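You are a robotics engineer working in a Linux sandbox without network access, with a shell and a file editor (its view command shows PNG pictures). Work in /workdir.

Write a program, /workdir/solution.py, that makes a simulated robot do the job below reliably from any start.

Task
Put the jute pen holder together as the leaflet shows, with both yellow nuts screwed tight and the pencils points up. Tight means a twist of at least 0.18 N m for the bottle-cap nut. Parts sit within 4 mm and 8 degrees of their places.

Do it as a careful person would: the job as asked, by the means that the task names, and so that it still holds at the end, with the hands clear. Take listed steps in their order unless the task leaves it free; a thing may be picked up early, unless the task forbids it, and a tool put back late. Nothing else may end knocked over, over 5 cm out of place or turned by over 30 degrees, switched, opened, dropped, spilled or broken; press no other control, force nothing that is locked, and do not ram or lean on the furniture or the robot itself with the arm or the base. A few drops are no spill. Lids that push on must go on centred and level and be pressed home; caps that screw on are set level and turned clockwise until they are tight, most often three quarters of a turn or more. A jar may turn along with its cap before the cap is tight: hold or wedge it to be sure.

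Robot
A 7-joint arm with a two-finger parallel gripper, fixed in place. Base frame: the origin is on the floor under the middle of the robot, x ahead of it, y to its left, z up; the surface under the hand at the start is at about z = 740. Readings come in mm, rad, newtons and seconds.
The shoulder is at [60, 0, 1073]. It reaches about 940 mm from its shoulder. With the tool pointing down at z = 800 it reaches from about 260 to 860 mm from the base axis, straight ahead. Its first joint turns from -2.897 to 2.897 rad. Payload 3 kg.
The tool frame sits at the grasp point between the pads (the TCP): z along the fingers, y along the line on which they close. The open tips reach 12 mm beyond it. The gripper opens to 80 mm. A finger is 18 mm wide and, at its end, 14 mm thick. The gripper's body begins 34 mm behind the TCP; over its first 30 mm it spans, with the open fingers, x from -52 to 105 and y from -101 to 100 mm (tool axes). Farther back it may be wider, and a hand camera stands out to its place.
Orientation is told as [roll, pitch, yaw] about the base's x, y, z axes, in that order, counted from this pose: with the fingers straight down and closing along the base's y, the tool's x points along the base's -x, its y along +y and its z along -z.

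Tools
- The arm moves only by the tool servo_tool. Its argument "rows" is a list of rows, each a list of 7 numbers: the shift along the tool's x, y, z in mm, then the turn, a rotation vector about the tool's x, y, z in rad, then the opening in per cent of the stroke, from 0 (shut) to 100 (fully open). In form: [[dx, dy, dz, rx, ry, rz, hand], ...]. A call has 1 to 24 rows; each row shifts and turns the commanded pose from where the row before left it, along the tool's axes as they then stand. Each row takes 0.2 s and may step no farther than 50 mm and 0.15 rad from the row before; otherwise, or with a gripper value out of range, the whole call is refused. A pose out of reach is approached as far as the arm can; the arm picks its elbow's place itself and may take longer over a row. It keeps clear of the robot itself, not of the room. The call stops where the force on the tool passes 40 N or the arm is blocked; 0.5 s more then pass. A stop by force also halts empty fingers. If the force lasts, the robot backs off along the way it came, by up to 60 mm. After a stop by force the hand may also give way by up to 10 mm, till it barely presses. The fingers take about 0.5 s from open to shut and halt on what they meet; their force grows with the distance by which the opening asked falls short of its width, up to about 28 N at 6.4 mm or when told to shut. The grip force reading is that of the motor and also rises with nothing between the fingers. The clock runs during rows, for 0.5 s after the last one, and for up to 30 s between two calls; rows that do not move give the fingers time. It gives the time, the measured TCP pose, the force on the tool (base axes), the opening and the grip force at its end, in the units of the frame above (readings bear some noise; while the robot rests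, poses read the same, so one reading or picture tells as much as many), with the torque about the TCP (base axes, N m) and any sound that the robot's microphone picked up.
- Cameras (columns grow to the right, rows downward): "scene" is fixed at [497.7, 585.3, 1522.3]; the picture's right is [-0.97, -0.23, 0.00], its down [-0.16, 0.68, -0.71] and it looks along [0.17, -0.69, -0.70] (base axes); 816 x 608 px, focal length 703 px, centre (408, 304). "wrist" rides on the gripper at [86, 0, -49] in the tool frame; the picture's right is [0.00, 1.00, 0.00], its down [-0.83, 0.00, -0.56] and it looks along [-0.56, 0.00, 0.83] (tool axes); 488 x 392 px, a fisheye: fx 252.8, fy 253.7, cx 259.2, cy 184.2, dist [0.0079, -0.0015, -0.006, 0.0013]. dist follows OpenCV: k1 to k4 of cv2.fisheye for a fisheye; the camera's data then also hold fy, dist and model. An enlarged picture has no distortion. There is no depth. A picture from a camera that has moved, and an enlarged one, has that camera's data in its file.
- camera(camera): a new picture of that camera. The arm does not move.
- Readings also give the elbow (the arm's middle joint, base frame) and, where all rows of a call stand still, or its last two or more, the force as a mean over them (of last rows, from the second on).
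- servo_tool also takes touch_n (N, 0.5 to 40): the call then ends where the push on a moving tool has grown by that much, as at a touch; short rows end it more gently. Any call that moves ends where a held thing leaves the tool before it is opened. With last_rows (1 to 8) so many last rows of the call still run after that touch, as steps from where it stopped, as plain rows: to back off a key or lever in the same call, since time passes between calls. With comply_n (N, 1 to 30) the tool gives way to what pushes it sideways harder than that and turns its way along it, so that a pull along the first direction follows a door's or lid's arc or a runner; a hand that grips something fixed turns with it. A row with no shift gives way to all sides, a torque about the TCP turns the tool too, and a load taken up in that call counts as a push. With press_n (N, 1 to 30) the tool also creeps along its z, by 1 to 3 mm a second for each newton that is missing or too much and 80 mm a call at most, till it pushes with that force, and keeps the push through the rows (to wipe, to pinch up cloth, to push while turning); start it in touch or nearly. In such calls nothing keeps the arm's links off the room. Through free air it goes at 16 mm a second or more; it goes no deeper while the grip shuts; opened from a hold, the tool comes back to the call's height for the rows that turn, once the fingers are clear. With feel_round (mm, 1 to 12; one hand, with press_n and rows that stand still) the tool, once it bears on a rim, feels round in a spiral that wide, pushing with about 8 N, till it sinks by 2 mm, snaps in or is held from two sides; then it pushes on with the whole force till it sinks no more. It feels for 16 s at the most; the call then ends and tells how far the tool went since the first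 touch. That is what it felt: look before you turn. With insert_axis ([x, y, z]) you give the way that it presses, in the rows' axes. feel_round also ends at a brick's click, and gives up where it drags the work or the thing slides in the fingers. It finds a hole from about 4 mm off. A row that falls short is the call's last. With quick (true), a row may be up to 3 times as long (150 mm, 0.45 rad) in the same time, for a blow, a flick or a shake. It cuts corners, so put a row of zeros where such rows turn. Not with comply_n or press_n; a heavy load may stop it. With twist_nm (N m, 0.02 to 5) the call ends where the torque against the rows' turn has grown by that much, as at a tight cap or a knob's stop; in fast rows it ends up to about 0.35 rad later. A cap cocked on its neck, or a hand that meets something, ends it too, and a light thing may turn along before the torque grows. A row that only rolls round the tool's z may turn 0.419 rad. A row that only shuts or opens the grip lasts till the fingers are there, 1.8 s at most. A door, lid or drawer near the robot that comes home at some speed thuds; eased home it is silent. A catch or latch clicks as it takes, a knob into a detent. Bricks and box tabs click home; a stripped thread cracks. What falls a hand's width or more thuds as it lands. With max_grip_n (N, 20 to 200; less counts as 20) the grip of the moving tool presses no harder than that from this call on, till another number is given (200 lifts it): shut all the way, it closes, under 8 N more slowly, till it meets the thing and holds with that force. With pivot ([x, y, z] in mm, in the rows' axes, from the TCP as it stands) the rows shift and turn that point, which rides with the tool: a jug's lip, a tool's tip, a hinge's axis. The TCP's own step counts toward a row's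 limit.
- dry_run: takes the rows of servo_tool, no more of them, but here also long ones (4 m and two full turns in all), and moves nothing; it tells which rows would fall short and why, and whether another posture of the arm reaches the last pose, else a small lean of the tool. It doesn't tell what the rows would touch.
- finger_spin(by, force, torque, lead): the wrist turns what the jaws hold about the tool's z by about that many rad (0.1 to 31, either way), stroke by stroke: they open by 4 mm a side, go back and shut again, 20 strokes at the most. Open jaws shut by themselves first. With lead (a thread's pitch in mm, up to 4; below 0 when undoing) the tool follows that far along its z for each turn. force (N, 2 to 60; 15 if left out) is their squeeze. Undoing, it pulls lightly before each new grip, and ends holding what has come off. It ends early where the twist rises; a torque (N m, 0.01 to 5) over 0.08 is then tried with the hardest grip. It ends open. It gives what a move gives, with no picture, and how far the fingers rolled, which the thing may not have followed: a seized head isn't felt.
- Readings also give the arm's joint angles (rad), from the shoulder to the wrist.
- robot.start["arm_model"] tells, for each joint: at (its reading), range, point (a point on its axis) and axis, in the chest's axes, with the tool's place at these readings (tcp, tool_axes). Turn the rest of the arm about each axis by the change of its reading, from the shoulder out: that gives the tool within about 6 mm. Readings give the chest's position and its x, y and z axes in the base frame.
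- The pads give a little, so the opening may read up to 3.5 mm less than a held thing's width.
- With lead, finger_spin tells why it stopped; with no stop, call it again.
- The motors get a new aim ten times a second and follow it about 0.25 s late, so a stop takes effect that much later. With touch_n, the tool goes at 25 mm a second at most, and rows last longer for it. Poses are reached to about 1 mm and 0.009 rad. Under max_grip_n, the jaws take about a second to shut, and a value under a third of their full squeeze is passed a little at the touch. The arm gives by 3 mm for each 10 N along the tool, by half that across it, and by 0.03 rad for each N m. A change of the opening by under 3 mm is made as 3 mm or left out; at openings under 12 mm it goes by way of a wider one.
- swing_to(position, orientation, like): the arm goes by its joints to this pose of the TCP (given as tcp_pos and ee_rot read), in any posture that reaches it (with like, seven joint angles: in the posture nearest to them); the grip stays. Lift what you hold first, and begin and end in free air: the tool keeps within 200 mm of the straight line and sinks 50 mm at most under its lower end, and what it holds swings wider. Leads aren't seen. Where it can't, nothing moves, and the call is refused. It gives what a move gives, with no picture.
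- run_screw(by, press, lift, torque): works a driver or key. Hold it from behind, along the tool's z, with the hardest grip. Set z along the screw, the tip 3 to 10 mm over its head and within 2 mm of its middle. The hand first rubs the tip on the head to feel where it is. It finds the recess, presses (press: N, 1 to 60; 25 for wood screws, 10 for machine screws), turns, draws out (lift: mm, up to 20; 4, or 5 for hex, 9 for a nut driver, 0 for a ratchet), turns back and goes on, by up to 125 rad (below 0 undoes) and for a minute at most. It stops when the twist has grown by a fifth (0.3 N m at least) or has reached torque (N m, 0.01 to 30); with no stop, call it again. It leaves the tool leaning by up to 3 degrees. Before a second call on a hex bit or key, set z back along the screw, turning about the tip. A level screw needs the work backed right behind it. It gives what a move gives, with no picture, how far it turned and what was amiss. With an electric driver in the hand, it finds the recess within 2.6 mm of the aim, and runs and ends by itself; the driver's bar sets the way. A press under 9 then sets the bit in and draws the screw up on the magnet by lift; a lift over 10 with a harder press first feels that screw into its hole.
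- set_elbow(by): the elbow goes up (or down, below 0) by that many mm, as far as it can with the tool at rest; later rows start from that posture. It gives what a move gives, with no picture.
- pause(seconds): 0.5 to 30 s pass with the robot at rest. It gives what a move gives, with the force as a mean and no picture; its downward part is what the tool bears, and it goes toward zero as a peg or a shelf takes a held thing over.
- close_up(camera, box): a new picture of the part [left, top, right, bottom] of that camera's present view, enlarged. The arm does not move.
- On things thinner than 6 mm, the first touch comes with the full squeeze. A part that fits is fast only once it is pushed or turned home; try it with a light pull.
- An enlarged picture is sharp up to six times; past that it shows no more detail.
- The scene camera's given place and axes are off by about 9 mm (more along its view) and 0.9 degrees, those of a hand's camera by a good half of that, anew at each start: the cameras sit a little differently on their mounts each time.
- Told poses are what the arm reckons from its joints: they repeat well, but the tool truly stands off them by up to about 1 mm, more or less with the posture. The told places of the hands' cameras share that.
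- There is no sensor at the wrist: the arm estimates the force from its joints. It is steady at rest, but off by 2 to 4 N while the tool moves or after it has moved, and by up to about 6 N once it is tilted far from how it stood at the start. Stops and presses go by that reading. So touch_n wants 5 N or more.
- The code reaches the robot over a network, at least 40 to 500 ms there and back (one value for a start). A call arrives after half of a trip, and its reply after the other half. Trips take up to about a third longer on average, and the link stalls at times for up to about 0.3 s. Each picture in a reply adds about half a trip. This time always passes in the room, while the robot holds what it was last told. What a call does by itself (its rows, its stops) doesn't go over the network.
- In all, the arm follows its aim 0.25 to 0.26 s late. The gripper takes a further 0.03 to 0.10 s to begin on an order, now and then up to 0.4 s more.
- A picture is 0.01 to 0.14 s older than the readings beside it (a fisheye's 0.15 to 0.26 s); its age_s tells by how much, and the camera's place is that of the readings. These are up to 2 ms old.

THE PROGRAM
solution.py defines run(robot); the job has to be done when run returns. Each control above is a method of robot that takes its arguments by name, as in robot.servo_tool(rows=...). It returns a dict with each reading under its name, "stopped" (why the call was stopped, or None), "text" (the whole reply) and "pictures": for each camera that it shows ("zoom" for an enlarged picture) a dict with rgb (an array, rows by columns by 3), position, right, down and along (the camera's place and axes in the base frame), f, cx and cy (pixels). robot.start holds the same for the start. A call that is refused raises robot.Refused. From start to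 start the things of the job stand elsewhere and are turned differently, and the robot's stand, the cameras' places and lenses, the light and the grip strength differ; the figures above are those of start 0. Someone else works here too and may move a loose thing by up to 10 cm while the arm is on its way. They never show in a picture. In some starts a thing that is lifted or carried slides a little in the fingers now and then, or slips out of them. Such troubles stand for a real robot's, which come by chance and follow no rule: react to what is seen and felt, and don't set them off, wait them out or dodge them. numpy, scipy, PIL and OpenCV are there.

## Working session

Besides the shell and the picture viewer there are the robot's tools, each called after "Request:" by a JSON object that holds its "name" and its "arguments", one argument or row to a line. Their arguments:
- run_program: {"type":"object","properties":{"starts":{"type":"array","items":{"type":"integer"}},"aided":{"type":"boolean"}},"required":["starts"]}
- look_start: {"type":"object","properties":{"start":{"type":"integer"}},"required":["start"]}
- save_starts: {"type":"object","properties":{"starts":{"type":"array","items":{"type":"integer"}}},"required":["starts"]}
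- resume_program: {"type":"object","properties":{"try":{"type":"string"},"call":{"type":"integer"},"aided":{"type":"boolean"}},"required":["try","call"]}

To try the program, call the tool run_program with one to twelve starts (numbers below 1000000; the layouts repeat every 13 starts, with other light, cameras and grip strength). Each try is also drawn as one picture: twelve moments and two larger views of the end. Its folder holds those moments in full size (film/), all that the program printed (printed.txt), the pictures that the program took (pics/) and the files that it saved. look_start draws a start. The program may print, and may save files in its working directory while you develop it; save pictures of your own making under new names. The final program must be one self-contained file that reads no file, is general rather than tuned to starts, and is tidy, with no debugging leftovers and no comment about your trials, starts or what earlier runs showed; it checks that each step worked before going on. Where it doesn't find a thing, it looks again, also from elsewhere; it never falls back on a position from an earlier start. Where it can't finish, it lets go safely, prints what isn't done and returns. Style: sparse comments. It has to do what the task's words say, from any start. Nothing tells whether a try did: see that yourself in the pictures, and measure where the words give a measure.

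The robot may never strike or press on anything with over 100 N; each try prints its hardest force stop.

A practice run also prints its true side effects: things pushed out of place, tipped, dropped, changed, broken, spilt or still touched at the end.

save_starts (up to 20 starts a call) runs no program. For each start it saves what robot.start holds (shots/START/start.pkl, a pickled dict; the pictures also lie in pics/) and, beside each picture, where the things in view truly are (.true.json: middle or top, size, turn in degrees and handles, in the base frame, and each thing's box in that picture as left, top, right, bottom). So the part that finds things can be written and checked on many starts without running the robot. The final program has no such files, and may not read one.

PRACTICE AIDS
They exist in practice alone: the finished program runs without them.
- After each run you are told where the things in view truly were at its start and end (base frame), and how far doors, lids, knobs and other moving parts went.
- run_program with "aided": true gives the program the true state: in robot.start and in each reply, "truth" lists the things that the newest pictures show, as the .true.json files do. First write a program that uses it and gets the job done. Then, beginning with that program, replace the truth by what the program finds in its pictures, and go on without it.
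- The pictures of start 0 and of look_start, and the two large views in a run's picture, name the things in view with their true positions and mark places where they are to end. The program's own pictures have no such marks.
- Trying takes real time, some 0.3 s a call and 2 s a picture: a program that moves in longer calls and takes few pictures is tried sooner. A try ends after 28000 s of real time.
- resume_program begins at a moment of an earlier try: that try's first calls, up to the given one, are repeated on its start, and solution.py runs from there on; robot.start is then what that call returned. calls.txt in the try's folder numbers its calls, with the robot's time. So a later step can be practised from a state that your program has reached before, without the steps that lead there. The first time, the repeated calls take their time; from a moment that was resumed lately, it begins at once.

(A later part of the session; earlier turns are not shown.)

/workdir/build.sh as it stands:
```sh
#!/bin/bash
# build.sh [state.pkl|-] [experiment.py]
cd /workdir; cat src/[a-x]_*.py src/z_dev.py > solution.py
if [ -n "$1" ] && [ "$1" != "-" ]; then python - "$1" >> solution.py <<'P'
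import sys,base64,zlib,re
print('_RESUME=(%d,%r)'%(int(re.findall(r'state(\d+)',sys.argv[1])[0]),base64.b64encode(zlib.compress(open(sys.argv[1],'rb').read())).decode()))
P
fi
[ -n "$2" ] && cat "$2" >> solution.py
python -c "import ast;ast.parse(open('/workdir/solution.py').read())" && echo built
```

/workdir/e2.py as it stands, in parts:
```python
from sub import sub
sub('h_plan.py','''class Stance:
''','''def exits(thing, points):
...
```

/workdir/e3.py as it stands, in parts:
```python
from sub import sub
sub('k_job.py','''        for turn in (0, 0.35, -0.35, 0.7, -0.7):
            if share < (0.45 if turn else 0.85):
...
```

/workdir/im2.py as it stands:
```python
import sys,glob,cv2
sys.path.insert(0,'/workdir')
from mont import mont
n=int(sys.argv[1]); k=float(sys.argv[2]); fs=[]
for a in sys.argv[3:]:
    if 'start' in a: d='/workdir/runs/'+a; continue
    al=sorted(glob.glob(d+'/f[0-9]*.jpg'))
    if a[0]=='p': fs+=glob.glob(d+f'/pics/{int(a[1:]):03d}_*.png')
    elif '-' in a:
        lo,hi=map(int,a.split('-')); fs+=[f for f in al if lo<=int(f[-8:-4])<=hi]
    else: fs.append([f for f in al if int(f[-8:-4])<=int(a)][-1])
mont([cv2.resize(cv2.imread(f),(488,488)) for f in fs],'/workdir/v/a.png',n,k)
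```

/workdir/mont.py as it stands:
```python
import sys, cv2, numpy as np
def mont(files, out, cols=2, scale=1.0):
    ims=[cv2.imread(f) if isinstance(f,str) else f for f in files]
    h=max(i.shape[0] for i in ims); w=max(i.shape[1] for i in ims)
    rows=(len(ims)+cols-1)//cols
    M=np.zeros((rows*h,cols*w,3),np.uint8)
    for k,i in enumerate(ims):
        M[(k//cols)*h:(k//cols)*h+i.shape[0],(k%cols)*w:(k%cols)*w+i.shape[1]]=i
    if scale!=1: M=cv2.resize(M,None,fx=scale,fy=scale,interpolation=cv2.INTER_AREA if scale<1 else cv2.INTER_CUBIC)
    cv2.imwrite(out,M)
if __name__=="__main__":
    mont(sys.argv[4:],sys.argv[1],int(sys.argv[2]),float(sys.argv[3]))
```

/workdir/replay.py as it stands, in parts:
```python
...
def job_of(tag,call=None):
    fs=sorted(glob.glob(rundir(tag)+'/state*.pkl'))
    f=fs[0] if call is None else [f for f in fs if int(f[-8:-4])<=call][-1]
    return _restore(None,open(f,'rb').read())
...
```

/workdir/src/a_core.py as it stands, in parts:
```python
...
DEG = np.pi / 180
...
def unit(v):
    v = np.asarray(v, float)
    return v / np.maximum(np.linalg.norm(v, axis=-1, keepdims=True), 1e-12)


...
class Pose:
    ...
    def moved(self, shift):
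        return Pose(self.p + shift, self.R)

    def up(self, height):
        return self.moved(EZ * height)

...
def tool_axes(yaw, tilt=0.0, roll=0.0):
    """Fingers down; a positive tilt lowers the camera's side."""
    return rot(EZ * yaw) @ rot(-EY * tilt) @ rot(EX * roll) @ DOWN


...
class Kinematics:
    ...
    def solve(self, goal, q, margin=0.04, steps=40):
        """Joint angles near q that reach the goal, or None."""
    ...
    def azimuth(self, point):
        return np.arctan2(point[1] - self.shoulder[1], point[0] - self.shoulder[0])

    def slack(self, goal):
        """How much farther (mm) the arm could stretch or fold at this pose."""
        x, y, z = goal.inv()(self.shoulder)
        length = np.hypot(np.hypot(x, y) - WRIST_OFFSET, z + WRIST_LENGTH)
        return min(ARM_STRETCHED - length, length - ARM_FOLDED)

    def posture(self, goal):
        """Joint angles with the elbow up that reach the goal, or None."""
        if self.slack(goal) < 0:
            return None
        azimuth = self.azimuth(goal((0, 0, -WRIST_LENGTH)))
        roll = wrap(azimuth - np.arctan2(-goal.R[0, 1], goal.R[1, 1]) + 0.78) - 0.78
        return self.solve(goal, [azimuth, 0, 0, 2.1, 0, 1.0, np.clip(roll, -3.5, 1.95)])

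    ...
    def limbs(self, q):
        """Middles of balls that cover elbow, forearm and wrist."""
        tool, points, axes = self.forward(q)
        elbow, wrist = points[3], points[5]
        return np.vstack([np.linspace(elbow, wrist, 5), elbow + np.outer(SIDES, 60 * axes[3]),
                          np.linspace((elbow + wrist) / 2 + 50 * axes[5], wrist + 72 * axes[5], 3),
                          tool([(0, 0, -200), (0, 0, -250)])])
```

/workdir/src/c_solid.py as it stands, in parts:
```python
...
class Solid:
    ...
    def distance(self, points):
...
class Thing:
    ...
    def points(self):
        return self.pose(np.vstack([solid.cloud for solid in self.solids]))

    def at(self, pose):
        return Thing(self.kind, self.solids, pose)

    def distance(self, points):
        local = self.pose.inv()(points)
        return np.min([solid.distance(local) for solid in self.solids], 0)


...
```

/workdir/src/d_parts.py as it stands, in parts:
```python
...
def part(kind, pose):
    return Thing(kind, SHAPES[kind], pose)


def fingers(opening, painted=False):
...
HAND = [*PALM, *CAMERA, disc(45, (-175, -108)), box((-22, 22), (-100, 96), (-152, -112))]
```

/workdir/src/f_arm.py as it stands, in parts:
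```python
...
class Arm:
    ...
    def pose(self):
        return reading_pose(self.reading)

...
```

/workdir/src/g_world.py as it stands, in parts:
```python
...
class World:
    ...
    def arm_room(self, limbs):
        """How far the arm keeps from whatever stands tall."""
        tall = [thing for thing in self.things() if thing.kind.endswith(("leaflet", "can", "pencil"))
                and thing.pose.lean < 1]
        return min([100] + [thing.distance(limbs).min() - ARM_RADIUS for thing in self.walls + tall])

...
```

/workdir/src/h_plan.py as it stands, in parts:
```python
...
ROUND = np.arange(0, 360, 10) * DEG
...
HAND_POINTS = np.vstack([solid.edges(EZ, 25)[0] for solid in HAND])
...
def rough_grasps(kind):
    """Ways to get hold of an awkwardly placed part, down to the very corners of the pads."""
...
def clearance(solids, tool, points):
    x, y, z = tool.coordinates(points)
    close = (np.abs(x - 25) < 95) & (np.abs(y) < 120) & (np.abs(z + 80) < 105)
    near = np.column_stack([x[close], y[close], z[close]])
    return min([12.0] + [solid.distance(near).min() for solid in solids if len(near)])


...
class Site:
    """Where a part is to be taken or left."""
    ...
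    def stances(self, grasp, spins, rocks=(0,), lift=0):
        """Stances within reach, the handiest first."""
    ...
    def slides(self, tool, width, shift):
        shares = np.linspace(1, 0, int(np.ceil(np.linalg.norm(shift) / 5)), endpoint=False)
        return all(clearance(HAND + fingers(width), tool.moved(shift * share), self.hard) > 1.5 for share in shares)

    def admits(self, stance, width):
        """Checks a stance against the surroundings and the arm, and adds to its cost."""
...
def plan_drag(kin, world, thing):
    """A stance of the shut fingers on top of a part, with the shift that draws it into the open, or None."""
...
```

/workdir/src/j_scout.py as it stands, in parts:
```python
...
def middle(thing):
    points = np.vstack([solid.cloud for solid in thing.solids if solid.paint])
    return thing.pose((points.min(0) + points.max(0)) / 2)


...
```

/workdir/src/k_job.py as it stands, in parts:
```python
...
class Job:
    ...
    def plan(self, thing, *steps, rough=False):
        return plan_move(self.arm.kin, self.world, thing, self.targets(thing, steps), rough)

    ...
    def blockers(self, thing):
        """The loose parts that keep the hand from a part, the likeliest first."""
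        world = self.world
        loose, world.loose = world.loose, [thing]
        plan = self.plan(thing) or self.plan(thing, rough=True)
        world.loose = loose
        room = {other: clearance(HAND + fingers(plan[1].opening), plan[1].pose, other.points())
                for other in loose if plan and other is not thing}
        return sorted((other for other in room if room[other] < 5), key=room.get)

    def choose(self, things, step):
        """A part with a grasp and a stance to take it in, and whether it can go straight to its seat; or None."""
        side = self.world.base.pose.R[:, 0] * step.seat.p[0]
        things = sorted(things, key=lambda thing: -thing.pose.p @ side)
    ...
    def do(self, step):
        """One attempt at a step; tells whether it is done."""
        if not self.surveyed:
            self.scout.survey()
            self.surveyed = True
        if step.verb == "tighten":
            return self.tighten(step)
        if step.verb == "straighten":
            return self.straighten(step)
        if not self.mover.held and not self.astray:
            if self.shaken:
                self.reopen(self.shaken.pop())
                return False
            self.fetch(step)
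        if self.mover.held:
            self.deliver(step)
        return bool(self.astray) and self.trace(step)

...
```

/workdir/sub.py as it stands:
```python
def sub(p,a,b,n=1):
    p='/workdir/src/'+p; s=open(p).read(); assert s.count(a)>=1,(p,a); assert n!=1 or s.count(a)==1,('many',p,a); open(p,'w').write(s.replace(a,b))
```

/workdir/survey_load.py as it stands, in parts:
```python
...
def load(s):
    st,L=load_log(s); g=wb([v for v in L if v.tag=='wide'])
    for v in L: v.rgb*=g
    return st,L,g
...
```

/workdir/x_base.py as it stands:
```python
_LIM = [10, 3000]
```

View /workdir/runs/051_start145/film.png

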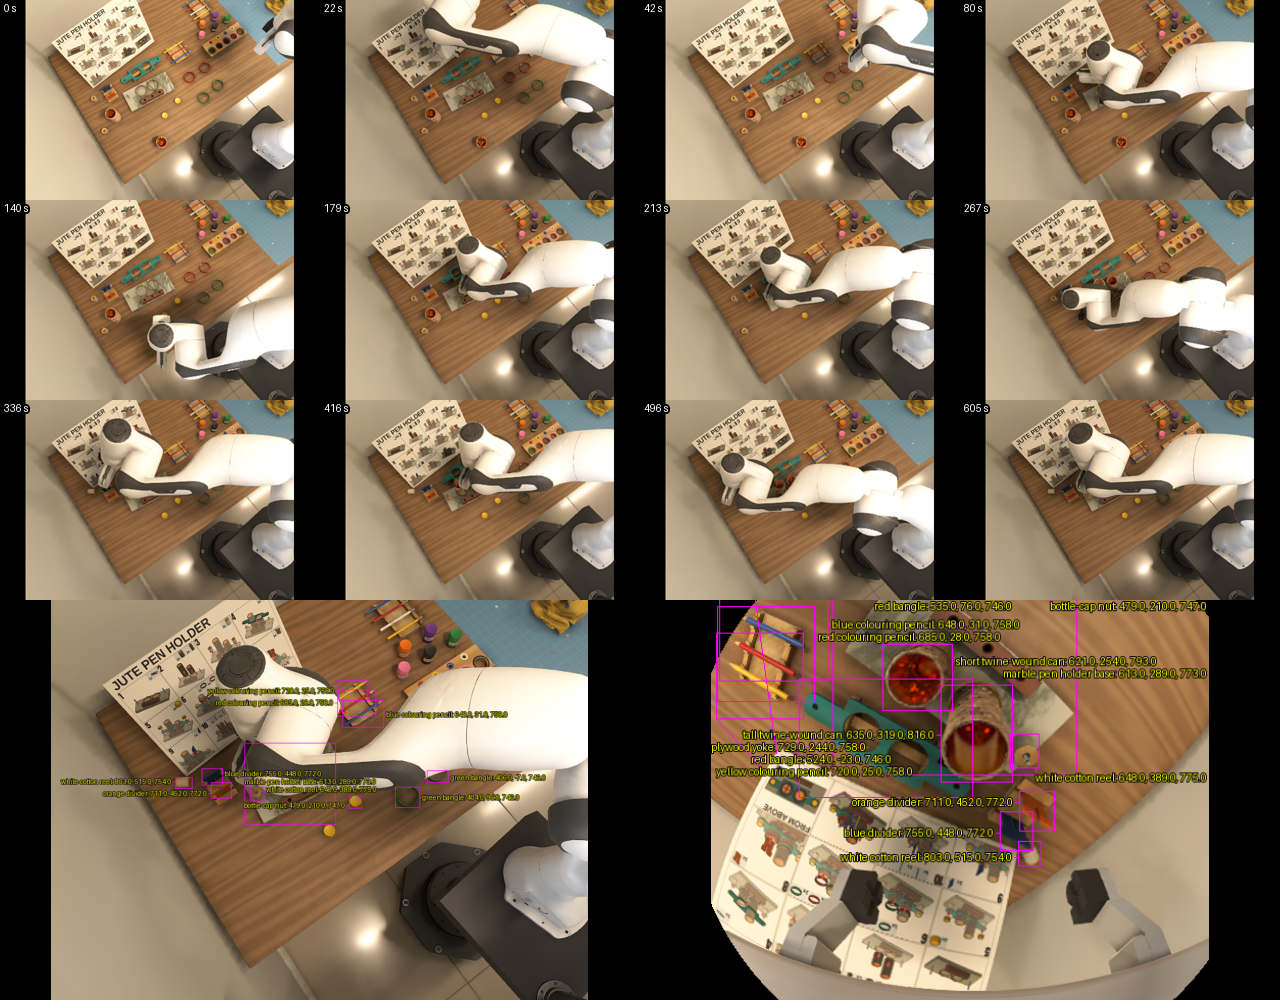

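```bash
cd /workdir && cat mock.py | head -30; sed -n '/class Kinematics/,$p' src/a_core.py; cat src/g_world.py
```

```text
exec(open('/workdir/replay.py').read())
class Mock:
    class Refused(Exception): pass
    def __init__(s,job):
        s.job=job; s.pose=job.arm.pose; s.q=job.arm.joints; s.w=job.arm.width; s.obj=None; s.tz=0; s.n=0
        job.arm.robot=job.eyes.robot=s
    def rd(s):
        q=s.job.arm.kin.solve(s.pose,s.q); s.q=s.q if q is None else q; s.n+=1
        g=s.obj is not None and s.w<s.obj
        return {'tcp_pos':s.pose.p.tolist(),'ee_rot':Rotation.from_matrix(s.pose.R@DOWN).as_euler('xyz').tolist(),'joint angles':list(s.q),'grip_width':s.obj if g else s.w,'grasp_force':28*g,'stopped':None,'force':[0,0,0],'torque':[0,0,s.tz*g],'text':''}
    def servo_tool(s,rows,**k):
        assert 1<=len(rows)<=24
        for r in rows:
            assert np.linalg.norm(r[:3])<=50 and np.linalg.norm(r[3:6])<=0.15 and 0<=r[6]<=100
            s.pose=s.pose.nudged(np.array(r)); s.w=r[6]*.8
        return s.rd()
    def swing_to(s,position,orientation,like):
        s.pose=reading_pose(dict(tcp_pos=position,ee_rot=orientation)); s.q=np.array(like); return s.rd()
class Kinematics:
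    def __init__(self, start):
        model = start["arm_model"]
        chest = Pose(start["chest position"], np.array(start["chest axes"]).T)
        self.at = np.array(model["at"])
        self.range = np.array(model["range"])
        self.range[3, 0] = 0.45
        self.points = chest(model["point"])
        self.axes = unit(np.array(model["axis"]) @ chest.R.T)
        self.tool = reading_pose(start)
        self.shoulder = self.points[0]

    def forward(self, q):
        """The tool's pose and each joint's point and axis."""
        R, t = np.eye(3), np.zeros(3)
        points, axes = np.empty((7, 3)), np.empty((7, 3))
        for i in range(7):
            points[i], axes[i] = R @ self.points[i] + t, R @ self.axes[i]
            turn = rot(self.axes[i] * (q[i] - self.at[i]))
            t = t + R @ (self.points[i] - turn @ self.points[i])
            R = R @ turn
        return Pose(t, R) * self.tool, points, axes

    def solve(self, goal, q, margin=0.04, steps=40):
        """Joint angles near q that reach the goal, or None."""
        q = np.array(q, float)
        low, high = self.range[:, 0] + margin, self.range[:, 1] - margin
        for _ in range(steps):
            pose, points, axes = self.forward(q)
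            error = np.r_[(goal.p - pose.p) / 300, rotvec(goal.R @ pose.R.T)]
            if np.abs(error).max() < 1e-3:
                return q
            jacobian = np.vstack([np.cross(axes, pose.p - points).T / 300, axes.T])
            free = np.ones(7, bool)
            for _ in range(3):
                part = jacobian * free
                step = part.T @ np.linalg.solve(part @ part.T + 1e-3 * np.eye(6), error)
                stuck = ((q <= low) & (step < 0)) | ((q >= high) & (step > 0))
                if not stuck.any():
                    break
                free &= ~stuck
            q = np.clip(q + step * min(1, 0.4 / max(np.abs(step).max(), 1e-9)), low, high)
        return None

    def azimuth(self, point):
        return np.arctan2(point[1] - self.shoulder[1], point[0] - self.shoulder[0])

    def slack(self, goal):
        """How much farther (mm) the arm could stretch or fold at this pose."""
        x, y, z = goal.inv()(self.shoulder)
        length = np.hypot(np.hypot(x, y) - WRIST_OFFSET, z + WRIST_LENGTH)
        return min(ARM_STRETCHED - length, length - ARM_FOLDED)

    def posture(self, goal):
        """Joint angles with the elbow up that reach the goal, or None."""
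        if self.slack(goal) < 0:
            return None
        azimuth = self.azimuth(goal((0, 0, -WRIST_LENGTH)))
        roll = wrap(azimuth - np.arctan2(-goal.R[0, 1], goal.R[1, 1]) + 0.78) - 0.78
        return self.solve(goal, [azimuth, 0, 0, 2.1, 0, 1.0, np.clip(roll, -3.5, 1.95)])

    def strain(self, q):
        """Grows as a joint nears its limit or the wrist straightens."""
        room = np.minimum(q - self.range[:, 0], self.range[:, 1] - q)
        return 8 * np.maximum(0, 0.25 - np.delete(room, 3)).sum() + 4 * max(0, 0.35 - abs(q[5]))

    def limbs(self, q):
        """Middles of balls that cover elbow, forearm and wrist."""
        tool, points, axes = self.forward(q)
        elbow, wrist = points[3], points[5]
        return np.vstack([np.linspace(elbow, wrist, 5), elbow + np.outer(SIDES, 60 * axes[3]),
                          np.linspace((elbow + wrist) / 2 + 50 * axes[5], wrist + 72 * axes[5], 3),
                          tool([(0, 0, -200), (0, 0, -250)])])


# ---------------------------------------------------------------- what stands where

class Skyline:
    """How high things stand at and near each place."""

    def __init__(self, points, table, walls):
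        self.walls = walls
        heights = np.full((400, 400), float(table))
        np.maximum.at(heights, self.cells(points), points[:, 2])
        self.heights = ndimage.maximum_filter(heights, 7)

    @staticmethod
    def cells(points):
        return tuple(np.clip(points[:, :2] // 6 + 200, 0, 399).astype(int).T)

    def headroom(self, points):
        return (points[:, 2] - self.heights[self.cells(points)]).min()

    def room(self, points):
        return min([self.headroom(points)] + [wall.distance(points).min() - 8 for wall in self.walls])


class World:
    def __init__(self, table):
        self.table = table
        self.base, self.middle = None, np.array([450.0, 0.0, table])
        self.loose, self.fitted, self.fixed, self.walls = [], [], [], []
        self.clutter = self.bare = np.zeros((0, 2))
        self.mishaps = []

    def things(self, *without):
        everything = [self.base, *self.fitted, *self.loose, *self.fixed]
        return [thing for thing in everything if thing and thing not in without]

    def mounted(self, kind):
        return next((thing for thing in (self.base, *self.fitted) if thing.kind == kind), None)

    def around(self, point, *without):
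        return [thing for thing in self.things(*without) if thing.distance(point) < 130]

    def move_base(self, pose):
        shift = pose * self.base.pose.inv()
        for thing in (self.base, *self.fitted):
            thing.pose = shift * thing.pose

    def unclutter(self, *things):
        """What has been recognised is no longer clutter."""
        places = np.column_stack([self.clutter, np.full(len(self.clutter), self.table)])
        self.clutter = self.clutter[np.min([thing.distance(places) for thing in things], 0) > 16]

    def obstacles(self, point, *without, reach=300):
        """Points of what surely stands near a point, and of how low and how high unknown things may stand."""
        layers = [np.column_stack([self.clutter, np.full(len(self.clutter), self.table + h)]) for h in (24, 53)]
        things = [thing for thing in self.things(*without) + self.walls if thing not in without]
        known = np.vstack([np.zeros((0, 3)), *(thing.points() for thing in things)])
        return [p[np.linalg.norm(p[:, :2] - point[:2], axis=1) < reach] for p in (known, *layers)]

    def skyline(self, *without):
        points = np.vstack(self.obstacles(np.zeros(3), *self.walls, *without, reach=np.inf))
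        return Skyline(points, self.table, self.walls)

    def arm_room(self, limbs):
        """How far the arm keeps from whatever stands tall."""
        tall = [thing for thing in self.things() if thing.kind.endswith(("leaflet", "can", "pencil"))
                and thing.pose.lean < 1]
        return min([100] + [thing.distance(limbs).min() - ARM_RADIUS for thing in self.walls + tall])

    def ill_luck(self, tool):
        """How often the hand has been blocked on its way to about this pose."""
        return sum(np.linalg.norm((tool.p - other.p)[:2]) < 25 and angle_between(tool, other) < 0.25
                   for other in self.mishaps)

    def hidden(self, eye, points, *without):
        """The share of these points that other things hide."""
        away = np.reshape(points, (-1, 3)) - eye
        return np.mean(cast(self.things(*without), eye, unit(away))[0] < np.linalg.norm(away, axis=1) - 3)

    def free_spot(self, thing, shoulder):
        """A bare place on the table that is easy to reach and has room for the thing."""
        near, needed = thing.pose.p, 160 if thing.kind == "yoke" else 105
        taken = np.vstack(self.obstacles(near, thing, reach=np.inf))[:, :2]
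        places = np.column_stack([self.bare, np.full(len(self.bare), self.table)])
        room = np.min([cKDTree(taken).query(self.bare)[0], *(wall.distance(places) - 110 for wall in self.walls)], 0)
        radius = np.linalg.norm(self.bare - shoulder[:2], axis=1)
        cost = np.linalg.norm(self.bare - near[:2], axis=1) + 5 * np.maximum(np.abs(radius - 550) - 120, 0)
        return places[(cost + 0.5 * np.maximum(needed - room, 0) ** 2).argmin()]
```

```bash
cd /workdir && cat replay.py | head -40; grep -n "ARM_STRETCHED\|WRIST_LENGTH" src/a_core.py | head -3; cat > t_145.py <<'E'
exec(open('/workdir/replay.py').read())
job=job_of('runs/051_start145/',169)
w=job.world;k=job.arm.kin
th=[t for t in w.loose if t.kind=='reel'][0]
c=middle(th);print(k.shoulder,c,th.pose.R[:,2],np.degrees(k.azimuth(c)))
for tilt in (40,47,54,60,65,70):
    print(tilt,[round(k.slack(Pose(c,tool_axes(k.azimuth(c)+y*DEG,s*tilt*DEG))),1) for y,s in ((0,1),(180,-1),(15,1),(-15,1))], 'body',[round(Pose(c,tool_axes(k.azimuth(c)+y*DEG,s*tilt*DEG))(HAND_POINTS)[:,2].min()-w.table) for y,s in ((0,1),(180,-1))])
for t in w.fixed+w.loose:
    if t.distance(c)<130: print(t.kind,t.pose.p.round(),round(float(t.distance(c))))
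fx=w.fixed; w.loose=[th]
for name in ('none','leaflet','divider rack','all'):
    w.fixed=[t for t in fx if t.kind!=name and name!='all']
    p=job.plan(th,rough=True); d=plan_drag(k,w,th)
    print(name,p and (p[0].cost,p[1].cost,p[0].width,p[1].room),d and (d.cost,d.exit))
E
OMP_NUM_THREADS=1 python t_145.py
```

```text
exec(open('/workdir/dev.py').read())
import time,re
_z=open('/workdir/src/z_dev.py').read()
exec(_z[_z.index('def _rich'):_z.index('def _stock')]); import pickle as _pk
def rundir(tag): return sorted(glob.glob('/workdir/runs/'+(tag[:-1] if tag[-1]=='/' else tag+'*')))[-1]
def load_run(tag):
    V,F=pickle.load(open(rundir(tag)+'/fits.pkl','rb')); return V,F
def view_of(d,corr=None,gains=None):
    pic=dict(d['pic']); pic['rgb']=cv2.imdecode(np.frombuffer(d['jpg'],np.uint8),1)
    v=View(pic); v.rgb*=d['gains'] if gains is None else gains; v.tool=Pose(*d['tool']); v.width=d['width']; v.hand=Thing('hand',PALM+fingers(v.width),v.tool)
    v.camera=v.told.nudged(d['corr'] if corr is None else corr)
    if v.dist is not None: v.clear=v.uncovered([v.hand])
    return v
def job_of(tag,call=None):
    fs=sorted(glob.glob(rundir(tag)+'/state*.pkl'))
    f=fs[0] if call is None else [f for f in fs if int(f[-8:-4])<=call][-1]
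    return _restore(None,open(f,'rb').read())
def wides(tag):
    V,F=load_run(tag); job=job_of(tag)
    return job,[view_of(V[k],job.eyes.correction,job.eyes.gains) for k in sorted(V) if 0<k<40 and V[k]['pic'].get('model')=='fisheye']
103:ARM_STRETCHED, ARM_FOLDED, ARM_RADIUS, WRIST_OFFSET, WRIST_LENGTH = 719, 235, 62, 88, 207
156:        length = np.hypot(np.hypot(x, y) - WRIST_OFFSET, z + WRIST_LENGTH)
157:        return min(ARM_STRETCHED - length, length - ARM_FOLDED)Traceback (most recent call last):
  File "/workdir/t_145.py", line 2, in <module>
    job=job_of('runs/051_start145/',169)
  File "<string>", line 15, in job_of
  File "<string>", line 5, in rundir
IndexError: list index out of range
```

```bash
cd /workdir && sed -i "s#runs/051#051#" t_145.py && OMP_NUM_THREADS=1 python t_145.py
```

```text
Traceback (most recent call last):
  File "/workdir/t_145.py", line 4, in <module>
    th=[t for t in w.loose if t.kind=='reel'][0]
       ~~~~~~~~~~~~~~~~~~~~~~~~~~~~~~~~~~~~~~^^^
IndexError: list index out of range
```

```bash
cd /workdir && sed -i "s#,169)#,168)#" t_145.py && OMP_NUM_THREADS=1 python t_145.py
```

```text
[  60.1    0.1 1073. ] [802.432 515.795 752.479] [0.593 0.805 0.   ] 34.787566447194045
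40 [np.float64(-17.6), np.float64(-17.6), np.float64(-19.3), np.float64(-19.3)] body [-10, 13]
47 [np.float64(-15.1), np.float64(-15.1), np.float64(-15.7), np.float64(-15.7)] body [-22, 5]
54 [np.float64(-17.0), np.float64(-17.0), np.float64(-15.3), np.float64(-15.3)] body [-33, -3]
60 [np.float64(-22.1), np.float64(-22.1), np.float64(-16.6), np.float64(-16.6)] body [-44, -10]
65 [np.float64(-28.7), np.float64(-28.7), np.float64(-18.0), np.float64(-18.0)] body [-53, -15]
70 [np.float64(-37.2), np.float64(-37.2), np.float64(-18.6), np.float64(-18.6)] body [-62, -21]
leaflet [819. 290. 739.] 24
divider rack [733. 450. 739.] 48
orange divider [711. 452. 743.] 99
blue divider [755. 448. 743.] 66
reel [792. 502. 752.] -13
none None (np.float64(6.528180689736636), array([-60.,   0.,   0.]))
leaflet None (np.float64(6.528180689736636), array([-60.,   0.,   0.]))
divider rack None (np.float64(6.528180689736636), array([-60.,   0.,   0.]))
all None (np.float64(6.528180689736636), array([-60.,   0.,   0.]))
```

```bash
cd /workdir && awk '{c=substr($0,2,4)+0} c>=581 && c<=660' runs/051_start135/log.txt | grep -E "move|grip|taken|stopped|SETBACK|put seat|plan " | cut -c1-150; grep -l "orange divider slipped\|blue divider slipped" runs/0[3-5]*/log.txt | while read f; do echo $f $(grep -c "divider slipped" $f) $(grep -E "STOPOVER.*w50 at.* 48" $f | sed 's/.*tilt \(\S*\).*/\1/' | tr '\n' ' '); done; python im2.py 4 0.6 051_start135/ 582-592 612-620 643-660 >/dev/null
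```

```text
[ 581  972.4]   plan STOPOVER c7.4+3.1 w50 at [ 0.  8. 48.] tilt -66 pick hd -134 roll 0 op 64 rm 2.3 slack 221
[ 587  987.8]       move ok err [ 0.17 -0.14  2.16] mrad [ 3. -2.  2.] F [-2.8, -3.3, 3.7] touch
[ 588  989.0]       grip (36,) -> 48.9 26.1 F [-3.8, -0.2, 5.3]
[ 590  991.9]   taken width 48.9
[ 591  991.9]   put seat [-186.34 -172.41    0.5 ] c0.5 hd 96 op 58 rm 12.0 lift 0
[ 593  995.9]   stopped: the held thing left the tool; the commanded pose is now the measured one F [-0.6, -0.6, -0.6] T [0.17, -0.17, 0.08]
[ 594  996.9]       grip (36.0,) -> 35.7 0.0 F [0.0, -0.8, 0.0]
[ 596  998.8]       grip (36.0,) -> 35.7 0.0 F [0.0, -0.8, 0.1]
[ 596  998.8] !!! SETBACK the orange divider slipped out
[ 597 1000.0]       grip (58,) -> 57.8 0.1 F [-0.2, -0.9, 0.1]
[ 611 1021.5]   plan STOPOVER c7.4+0.3 w50 at [ 0.  8. 48.] tilt -66 pick hd -153 roll -0 op 64 rm 12.0 slack 235
[ 617 1032.2]       move ok err [-0.13  0.24  2.27] mrad [ 7. -5. -3.] F [-2.0, 0.2, 6.6] touch
[ 618 1033.4]       grip (36,) -> 48.9 26.1 F [-3.1, -1.1, 9.5]
[ 620 1036.3]   taken width 48.9
[ 621 1036.3]   put seat [-186.34 -172.41    0.5 ] c0.6 hd -84 op 58 rm 12.0 lift 0
[ 623 1040.6]   stopped: the held thing left the tool; the commanded pose is now the measured one F [-1.9, 0.4, -2.0] T [-0.09, -0.31, 0.13]
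[ 624 1041.6]       grip (36.0,) -> 35.9 0.0 F [-1.3, 0.6, -2.2]
[ 626 1043.5]       grip (36.0,) -> 35.9 0.0 F [-1.4, 0.5, -2.3]
[ 626 1043.5] !!! SETBACK the orange divider slipped out
[ 627 1044.7]       grip (58,) -> 57.8 0.0 F [-1.4, 0.6, -2.3]
[ 642 1066.7]   plan STOPOVER c7.4+0.5 w50 at [ 0.  8. 48.] tilt -66 pick hd -118 roll 0 op 64 rm 12.0 slack 233
[ 648 1080.2]       move ok err [ 0.75 -0.34  2.29] mrad [ 6. -0. -4.] F [-4.2, 0.1, 4.6] touch
[ 649 1081.6]       grip (36,) -> 48.9 26.0 F [-3.1, 0.2, 5.0]
[ 651 1084.5]   taken width 48.9
[ 652 1084.5]   put seat [-155.77 -216.25    0.5 ] c0.2 hd 96 op 58 rm 12.0 lift 0
[ 659 1097.3]       move ok err [0.4  0.   0.61] mrad [0. 0. 0.] F [-2.0, -1.0, -1.8] touch
[ 660 1099.0]       move ok err [0.4  0.   0.51] mrad [0. 0. 0.] F [-1.6, -1.4, -0.9] touch
runs/039_start89/log.txt 2 -54
runs/039_start90/log.txt 1
runs/039_start93/log.txt 2 -66
runs/039_start94/log.txt 1
runs/039_start97/log.txt 1
runs/043_start102/log.txt 1
runs/043_start104/log.txt 1
runs/043_start106/log.txt 1
runs/043_start109/log.txt 1
runs/043_start111/log.txt 3 -66
runs/043_start112/log.txt 1
runs/051_start135/log.txt 4 -66 -66 -66
```

View /workdir/v/a.png

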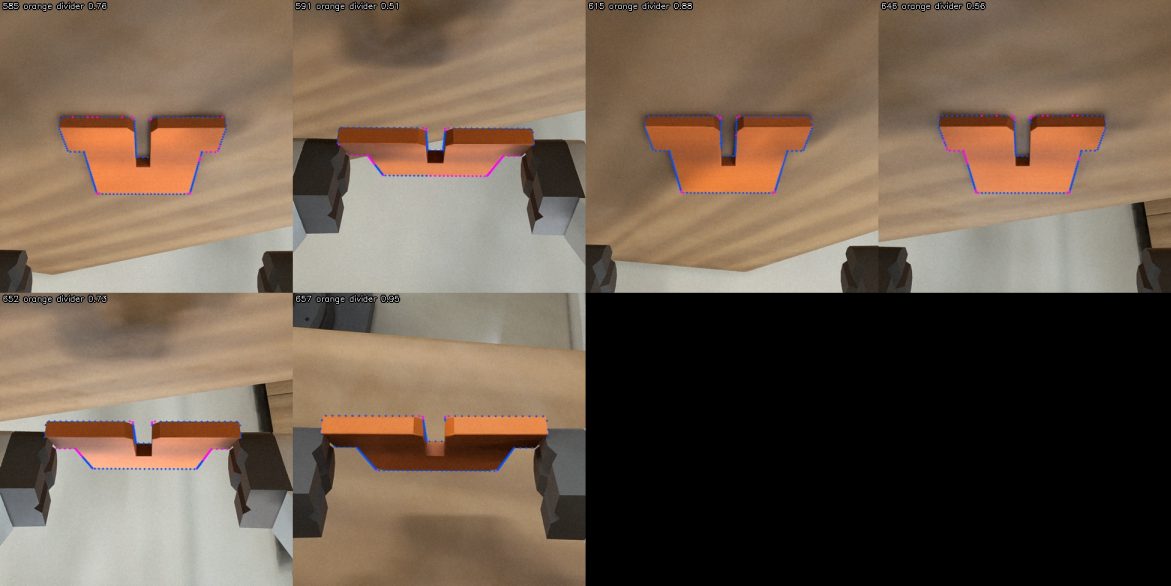

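```bash
cd /workdir && cat > t_145.py <<'E'
exec(open('/workdir/replay.py').read())
job=job_of('051_start145/',168)
w=job.world;k=job.arm.kin
th=[t for t in w.loose if t.kind=='reel'][0]
lo=w.loose
def show(d): return d and (round(d.cost,1),d.exit,d.pose.p.round(),'lean',round(np.degrees(np.arccos(-d.pose.R[2,2]))),round(k.slack(d.pose),1),round(d.room,1))
for name in ('none','blue divider','orange divider','divider'):
    w.loose=[t for t in lo if not t.kind.endswith(name)]
    print(name,show(plan_drag(k,w,th)))
_p=pinches
def pinches(kind): return [((0,0,z),'y',27) for z in (2,32)]
for name in ('none','divider'):
    w.loose=[t for t in lo if not t.kind.endswith(name)]
    for sh in (0,3,6,10,15,25):
        t2=th.at(th.pose.moved(unit((k.shoulder-th.pose.p)*(1,1,0))*sh)); w.loose=[t for t in w.loose if t.kind!='reel']+[t2]
        out=[]
        for f in (_p,pinches):
            g=pinches; globals()['pinches']=f
            p=job.plan(t2,rough=True); globals()['pinches']=g
            out.append(p and (round(p[0].cost,1),show(p[1])))
        print(name,sh,out)
E
OMP_NUM_THREADS=1 python t_145.py | sed 's/np.float64//g;s/array//g'
```

```text
none None
blue divider ((8.2), ([15.035,  5.472,  0.   ]), ([790., 502., 781.]), 'lean', 54, (4.3), (3.7))
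orange divider None
divider ((6.5), ([-60.,   0.,   0.]), ([790., 502., 781.]), 'lean', 54, (4.3), (9.5))
none 0 [None, None]
none 3 [None, None]
none 6 [None, None]
none 10 [None, None]
none 15 [None, None]
none 25 [None, None]
divider 0 [None, None]
divider 3 [None, None]
divider 6 [None, None]
divider 10 [None, None]
divider 15 [None, None]
divider 25 [(7.8, ((8.2), ([0., 0., 0.]), ([779., 506., 765.]), 'lean', 35, (3.4), 12.0)), None]
```

```bash
cd /workdir && grep -n "def tool_axes" -A5 src/a_core.py; cat > t_145b.py <<'E'
exec(open('/workdir/replay.py').read())
job=job_of('051_start145/',168)
w=job.world;k=job.arm.kin
th=[t for t in w.loose if t.kind=='reel'][0]
w.loose=[t for t in w.loose if not t.kind.endswith('divider')]
c=middle(th); az=k.azimuth(c)
for y in (0,180):
  for t in (-54,-47,-40,40,47,54):
    P=Pose(c,tool_axes(az+y*DEG,t*DEG)); 
    if k.slack(P)>-60: print(y,t,round(k.slack(P),1),round(P(HAND_POINTS)[:,2].min()-w.table), k.posture(P.moved(unit(k.shoulder-c)*25)))
for sh in (0,10):
    t2=th.at(th.pose.moved(unit((k.shoulder-th.pose.p)*(1,1,0))*sh)); w.loose=[t for t in w.loose if t.kind!='reel']+[t2]
    here=Site(k,w,t2,t2.pose,(7,5,3),50); R=[]
    for g in rough_grasps('reel'):
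        for s in here.stances(g,ROUND[::2],(0,15,-15,30,-30)):
            R.append((round(s.pose(HAND_POINTS)[:,2].min()-w.table,1),round(k.slack(s.pose),1),round(np.degrees(np.arccos(-s.pose.R[2,2]))),round(clearance(HAND,s.pose,here.hard),1),round(clearance(fingers(g.width+6),s.pose,here.hard),1),k.posture(s.pose) is not None,g.width))
    print(sh,len(R),sorted(R,reverse=True)[:6])
E
OMP_NUM_THREADS=1 python t_145b.py | sed 's/np.float64//g;s/array//g'
```

```text
92:def tool_axes(yaw, tilt=0.0, roll=0.0):
93-    """Fingers down; a positive tilt lowers the camera's side."""
94-    return rot(EZ * yaw) @ rot(-EY * tilt) @ rot(EX * roll) @ DOWN
95-
96-
97-def reading_pose(reading):
0 40 -17.6 -10 [ 0.608  1.456 -0.001  0.757 -0.001  0.231  0.002]
0 47 -15.1 -22 [ 0.608  1.47  -0.002  0.803 -0.     0.05   0.003]
0 54 -17.0 -33 [ 0.609  1.524 -0.003  0.773  0.    -0.097  0.003]
180 -54 -17.0 -3 [ 0.606  1.525  0.003  0.775 -0.    -0.102 -3.145]
180 -47 -15.1 5 [ 0.606  1.469  0.002  0.807  0.001  0.044 -3.144]
180 -40 -17.6 13 [ 0.606  1.454  0.001  0.764  0.001  0.224 -3.144]
0 345 [((19.8), (0.1), 46, (-7.9), (3.7), False, 26), ((19.1), (2.4), 46, (-2.4), (7.3), True, 26), ((19.1), (0.3), 47, (-3.9), (2.7), True, 26), ((17.1), (0.9), 46, (-3.7), (5.7), True, 26), ((12.6), (2.2), 48, (-0.5), (7.5), True, 26), ((12.6), (1.7), 46, (-7.4), (2.5), True, 26)]
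10 923 [((29.6), (3.8), 30, (-1.1), (10.2), True, 26), ((28.4), (1.7), 30, (-1.4), (11.1), True, 26), ((26.0), (4.4), 30, (1.9), 12.0, True, 26), ((24.8), (2.6), 30, (0.1), (11.7), True, 26), ((19.8), (9.7), 46, (-4.8), (11.1), True, 26), ((19.1), (11.9), 46, (1.0), 12.0, True, 26)]
```

```bash
cd /workdir && cat > t_145b.py <<'E'
exec(open('/workdir/replay.py').read())
job=job_of('051_start145/',168)
w=job.world;k=job.arm.kin
th=[t for t in w.loose if t.kind=='reel'][0]
w.loose=[t for t in w.loose if not t.kind.endswith('divider')]
own=part('reel',Pose()).points()
for sh in (0,10):
    t2=th.at(th.pose.moved(unit((k.shoulder-th.pose.p)*(1,1,0))*sh)); w.loose=[t for t in w.loose if t.kind!='reel']+[t2]
    here=Site(k,w,t2,t2.pose,(7,5,3),50); R=[]
    for g in rough_grasps('reel'):
        for s in here.stances(g,ROUND[::2],(0,15,-15,30,-30)):
            b=s.pose(HAND_POINTS)[:,2].min()-w.table
            if b<2: continue
            q=k.posture(s.pose); hi=None if q is None else k.solve(s.pose.up(50),q)
            R.append(([round(clearance(HAND,s.pose,t.points()),1) for t in w.fixed if t.kind in('leaflet','divider rack')],round(k.slack(s.pose),1),round(k.slack(s.pose.up(50)),1),round(np.degrees(np.arccos(-s.pose.R[2,2]))),q is not None,hi is not None,q is not None and round(w.arm_room(k.limbs(q))),round(clearance(HAND + fingers(g.width + 10), g.pose, own),1),here.admits(s,g.width),round(g.cost+s.cost)))
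    print(sh,len(R)); [print('  ',r) for r in sorted(R,key=lambda r:-min(r[0]))[:6]]
E
OMP_NUM_THREADS=1 python t_145b.py | sed 's/np.float64//g;s/array//g'
```

```text
0 26
   ([12.0, (8.4)], (0.5), (12.2), 35, True, True, -9, (4.7), False, 18)
   ([(4.4), (-0.5)], (2.2), (16.8), 48, True, True, -29, (4.7), False, 20)
   ([12.0, (-1.4)], (3.2), (18.3), 49, True, True, -22, (4.7), False, 15)
   ([(3.6), (-1.5)], (0.9), (15.6), 48, True, True, -28, (4.7), False, 20)
   ([(-2.4), (0.9)], (2.4), (16.3), 46, True, True, -35, (4.7), False, 19)
   ([(9.7), (-2.4)], (3.6), (18.6), 48, True, True, -21, (4.7), False, 22)
10 86
   ([12.0, (10.5)], (2.8), (14.2), 33, True, True, -7, (4.7), False, 20)
   ([12.0, (10.3)], (3.6), (15.2), 35, True, True, -8, (4.7), False, 12)
   ([(11.2), (10.3)], (8.0), (19.5), 32, True, True, -15, (4.7), False, 17)
   ([(9.3), (9.1)], (6.0), (17.5), 32, True, True, -14, (4.7), False, 16)
   ([12.0, (8.9)], (9.2), (20.9), 33, True, True, -14, (4.7), False, 20)
   ([(8.7), 12.0], (1.3), (12.5), 32, True, True, -9, (4.7), False, 18)
```

```bash
cd /workdir && python - <<'E'
from sub import sub
sub('k_job.py','''        plan = self.plan(thing) or self.plan(thing, rough=True)
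        world.loose = loose
        room = {other: clearance(HAND + fingers(plan[1].opening), plan[1].pose, other.points())
                for other in loose if plan and other is not thing}
''','''        plan = self.plan(thing) or self.plan(thing, rough=True)
        stance = plan[1] if plan else plan_drag(self.arm.kin, world, thing)
        world.loose = loose
        if not stance:
            return []
        poses = [stance.pose] if stance.exit is None else [stance.pose, stance.pose.moved(stance.exit)]
        room = {other: min(clearance(HAND + fingers(stance.opening), pose, other.points()) for pose in poses)
                for other in loose if other is not thing}
''')
sub('h_plan.py','''        return all(clearance(HAND + fingers(width), tool.moved(shift * share), self.hard) > 1.5 for share in shares)
''','''        return self.kin.slack(tool.moved(shift)) > 0 and all(
            clearance(HAND + fingers(width), tool.moved(shift * share), self.hard) > 1.5 for share in shares)
''')
sub('k_job.py','''            if self.shaken:
                self.reopen''','''            if self.shaken:
                step.attempts -= 1
                self.reopen''')
E
./build.sh runs/051_start145/state0168.pkl x_base.py; cat x_one.py; python - <<'E'
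import pickle
s=pickle.load(open('/workdir/runs/051_start145/state0168.pkl','rb'));print(s['todo'][:4], s['own'].keys())
E
ls runs/051_start145/state01[56]*
```

```text
built
_LIM=[12,2600]
def _experiment(job):
    s=job.left[0]
    while s in job.left and job.left[0].attempts<16 and job.scout.searches<3: job.attempt(job.left[0])
    job.stand_back()
[0, 3, 4, 5] dict_keys(['surveyed', 'grasp', 'chances', 'astray'])
runs/051_start145/state0150.pkl
runs/051_start145/state0163.pkl
runs/051_start145/state0166.pkl
runs/051_start145/state0167.pkl
runs/051_start145/state0168.pkl
runs/051_start145/state0169.pkl
```

Request:
{"name": "resume_program", "arguments": {
  "try": "051_start145",
  "call": 168,
  "aided": true
}}

```text
start 145: the program ran to its end; ended at 1637 s after 652 calls; force stops 0; side effects: none; picture: runs/052_start145/film.png
truly, at the start (base frame, mm): marble pen holder base middle [613.0, 289.0, 773.0], turned -101.0 degrees; tall twine-wound can middle [613.0, 502.0, 798.0], turned -72.0 degrees; short twine-wound can middle [371.0, 407.0, 775.0], turned 125.0 degrees; white cotton reel middle [591.0, 583.0, 757.0], turned -76.0 degrees; white cotton reel middle [758.0, 528.0, 757.0], turned 46.0 degrees; plywood yoke middle [729.0, 244.0, 758.0], turned -95.0 degrees; red bangle middle [524.0, -23.0, 746.0], turned -152.0 degrees; green bangle middle [406.0, -7.0, 746.0], turned -159.0 degrees; green bangle middle [404.0, 96.0, 746.0], turned 97.0 degrees; red bangle middle [535.0, 76.0, 746.0], turned 17.0 degrees; orange divider middle [711.0, 452.0, 772.0], turned -95.0 degrees; blue divider middle [755.0, 448.0, 772.0], turned -95.0 degrees; red colouring pencil middle [685.0, 28.0, 758.0], turned 175.0 degrees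; yellow colouring pencil middle [720.0, 25.0, 758.0], turned -5.0 degrees; blue colouring pencil middle [648.0, 31.0, 758.0], turned -5.0 degrees; bottle-cap nut middle [479.0, 210.0, 747.0], turned -11.0 degrees
truly, at the end (base frame, mm): marble pen holder base middle [612.0, 290.0, 773.0], turned -101.0 degrees; tall twine-wound can middle [635.0, 319.0, 816.0], turned -83.0 degrees; short twine-wound can middle [621.0, 255.0, 793.0], turned 104.0 degrees; white cotton reel middle [647.0, 390.0, 775.0], turned 174.0 degrees; white cotton reel middle [606.0, 183.0, 775.0], turned 73.0 degrees; plywood yoke middle [628.0, 286.0, 794.0], turned -101.0 degrees; red bangle middle [622.0, 255.0, 815.0], turned 147.0 degrees; green bangle middle [622.0, 254.0, 803.0], turned 142.0 degrees; green bangle middle [635.0, 320.0, 815.0], turned 107.0 degrees; red bangle middle [636.0, 320.0, 803.0], turned 48.0 degrees; orange divider middle [621.0, 255.0, 816.0], turned 79.0 degrees; blue divider middle [621.0, 254.0, 816.0], turned -11.0 degrees; red colouring pencil middle [580.0, 340.0, 828.0], turned -1.0 degrees; yellow colouring pencil middle [571.0, 299.0, 828.0], turned 64.0 degrees; blue colouring pencil middle [563.0, 257.0, 828.0], turned 65.0 degrees; bottle-cap nut middle [607.0, 184.0, 804.0], turned -40.0 degrees
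Trying to fit the reel: the reel cannot be gripped where it is.
calls 820 clock 1636.8 left 0 setbacks 1
```

```bash
cd /workdir && python an.py 052_start145 | grep -E "reel|divider" | cut -c1-330; grep -n -B4 "DRAGGED" runs/052_start145/log.txt | cut -c1-150
```

```text
 169 reel           <planning rough=True False 1.3s> <planning rough=True False 1.3s> <blockers ['blue divider', 'orange divider']> STOPOVER c0.6+0.6 t25 rm12.0 sl 35: b94 b79 |put c0.4 rm12.0 l0: b88 low0.2
 190 reel           <planning rough=True False 1.3s> <planning rough=True False 1.2s> <planning rough=True False 1.3s> <blockers ['orange divider']> STOPOVER c0.3+0.3 t18 rm10.7 sl 54: o94 o85 |put c0.4 rm12.0 l0: o85 low0.3
 212 reel           <planning rough=True False 1.3s> <planning rough=True False 1.2s> <planning rough=True False 1.2s> <blockers []> <!!! SETBACK the reel cannot be gripped where it is>
 212 reel           <SEARCH reel [802.43 515.8  752.48]> 95(e1.7) <CONFIRM True reel [802.3 515.7 752.6] tilt 90 TRUTH [([648.0, 389.0, 775.0], 173.0, 0), ([803.0, 515.0, 754.0], 143.0, 90)]> False
 224 reel          
 228 reel          
 230 reel           <planning rough=True False 1.3s> <planning rough=True False 1.3s> <planning rough=True False 1.3s> <blockers []> STOP4 <SEARCH reel [802.29 515.67 752.57]> 94(e1.8) <CONFIRM True reel [790.3 517.8 752.5] tilt 90 TRUTH [([648.0, 389.0, 775.0], 173.0, 0), ([791.0, 517.0, 754.0], -30.0, 90)]> False
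 251 reel           <planning rough=True False 1.4s> <planning rough=True False 1.3s> <planning rough=True False 1.3s> <blockers []> STOP5 <SEARCH reel [790.33 517.78 752.52]> 92(e1.8) <CONFIRM True reel [783.3 521.8 752.5] tilt 90 TRUTH [([648.0, 389.0, 775.0], 173.0, 0), ([784.0, 521.0, 754.0], -24.0, 90)]> False
 272 reel           <planning rough=True False 1.5s> <planning rough=True True 1.5s> STOPOVER c9.8+19.7 t61 rm0.5 sl 3: 85(e1.8) 99 |put c12.2 rm12.0 l0: 98 STOP1 low13.8
 297 reel           c4.6+0.2 t40 rm7.6 sl 200: 96 |put c0.3 rm8.5 l0: 85(e1.8) b73 88(e2.0) b60(e2.2) 89(e1.8) > low18.6 83 True
 663 orange divider c0.5+0.0 t-0 rm12.0 sl 200: 92 |put c0.3 rm4.5 l0: 90 b74 83 s85 88 > low48.1 95 b92 79 True
 696 orange divider 81
 697 blue divider   c0.4+0.4 t-20 rm12.0 sl 190: 92 |put c0.5 rm5.1 l0: 92 b48 90(e2.0) o96 85 > 72 o88 68 > low47.2 70 True
 729 orange divider 82
 730 blue divider   74
 731 orange divider 83
82-[ 230  454.6]   blockers []
83-[ 234  469.6]       grip (0,) -> 0.0 29.2 F [-1.3, 0.0, 0.3]
84-[ 235  475.5]       move STOP err [-0.56  1.76  3.66] mrad [-4. -1.  3.] F [-1.4, 0.3, 1.6] touch
85-[ 236  479.9]       move ok err [ 1.1 -0.7  0.3] mrad [ 0. -0.  2.] F [-0.7, 0.2, 0.7] touch
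86:[ 238  483.2]   DRAGGED reel
--
99-[ 251  506.5]   blockers []
100-[ 255  519.9]       grip (0,) -> 0.0 29.6 F [-1.4, -1.5, 1.9]
101-[ 256  525.4]       move STOP err [0.84 1.01 4.51] mrad [-1. -2. -5.] F [-1.0, 0.5, 1.4] touch
102-[ 257  530.0]       move ok err [0.59 0.92 0.  ] mrad [ 1. -2.  2.] F [0.3, 0.2, 0.5] touch
103:[ 259  533.5]   DRAGGED reel
```

```bash
cd /workdir && cp -r src src_bak13 && ./build.sh - x_base.py
```

```text
built
```

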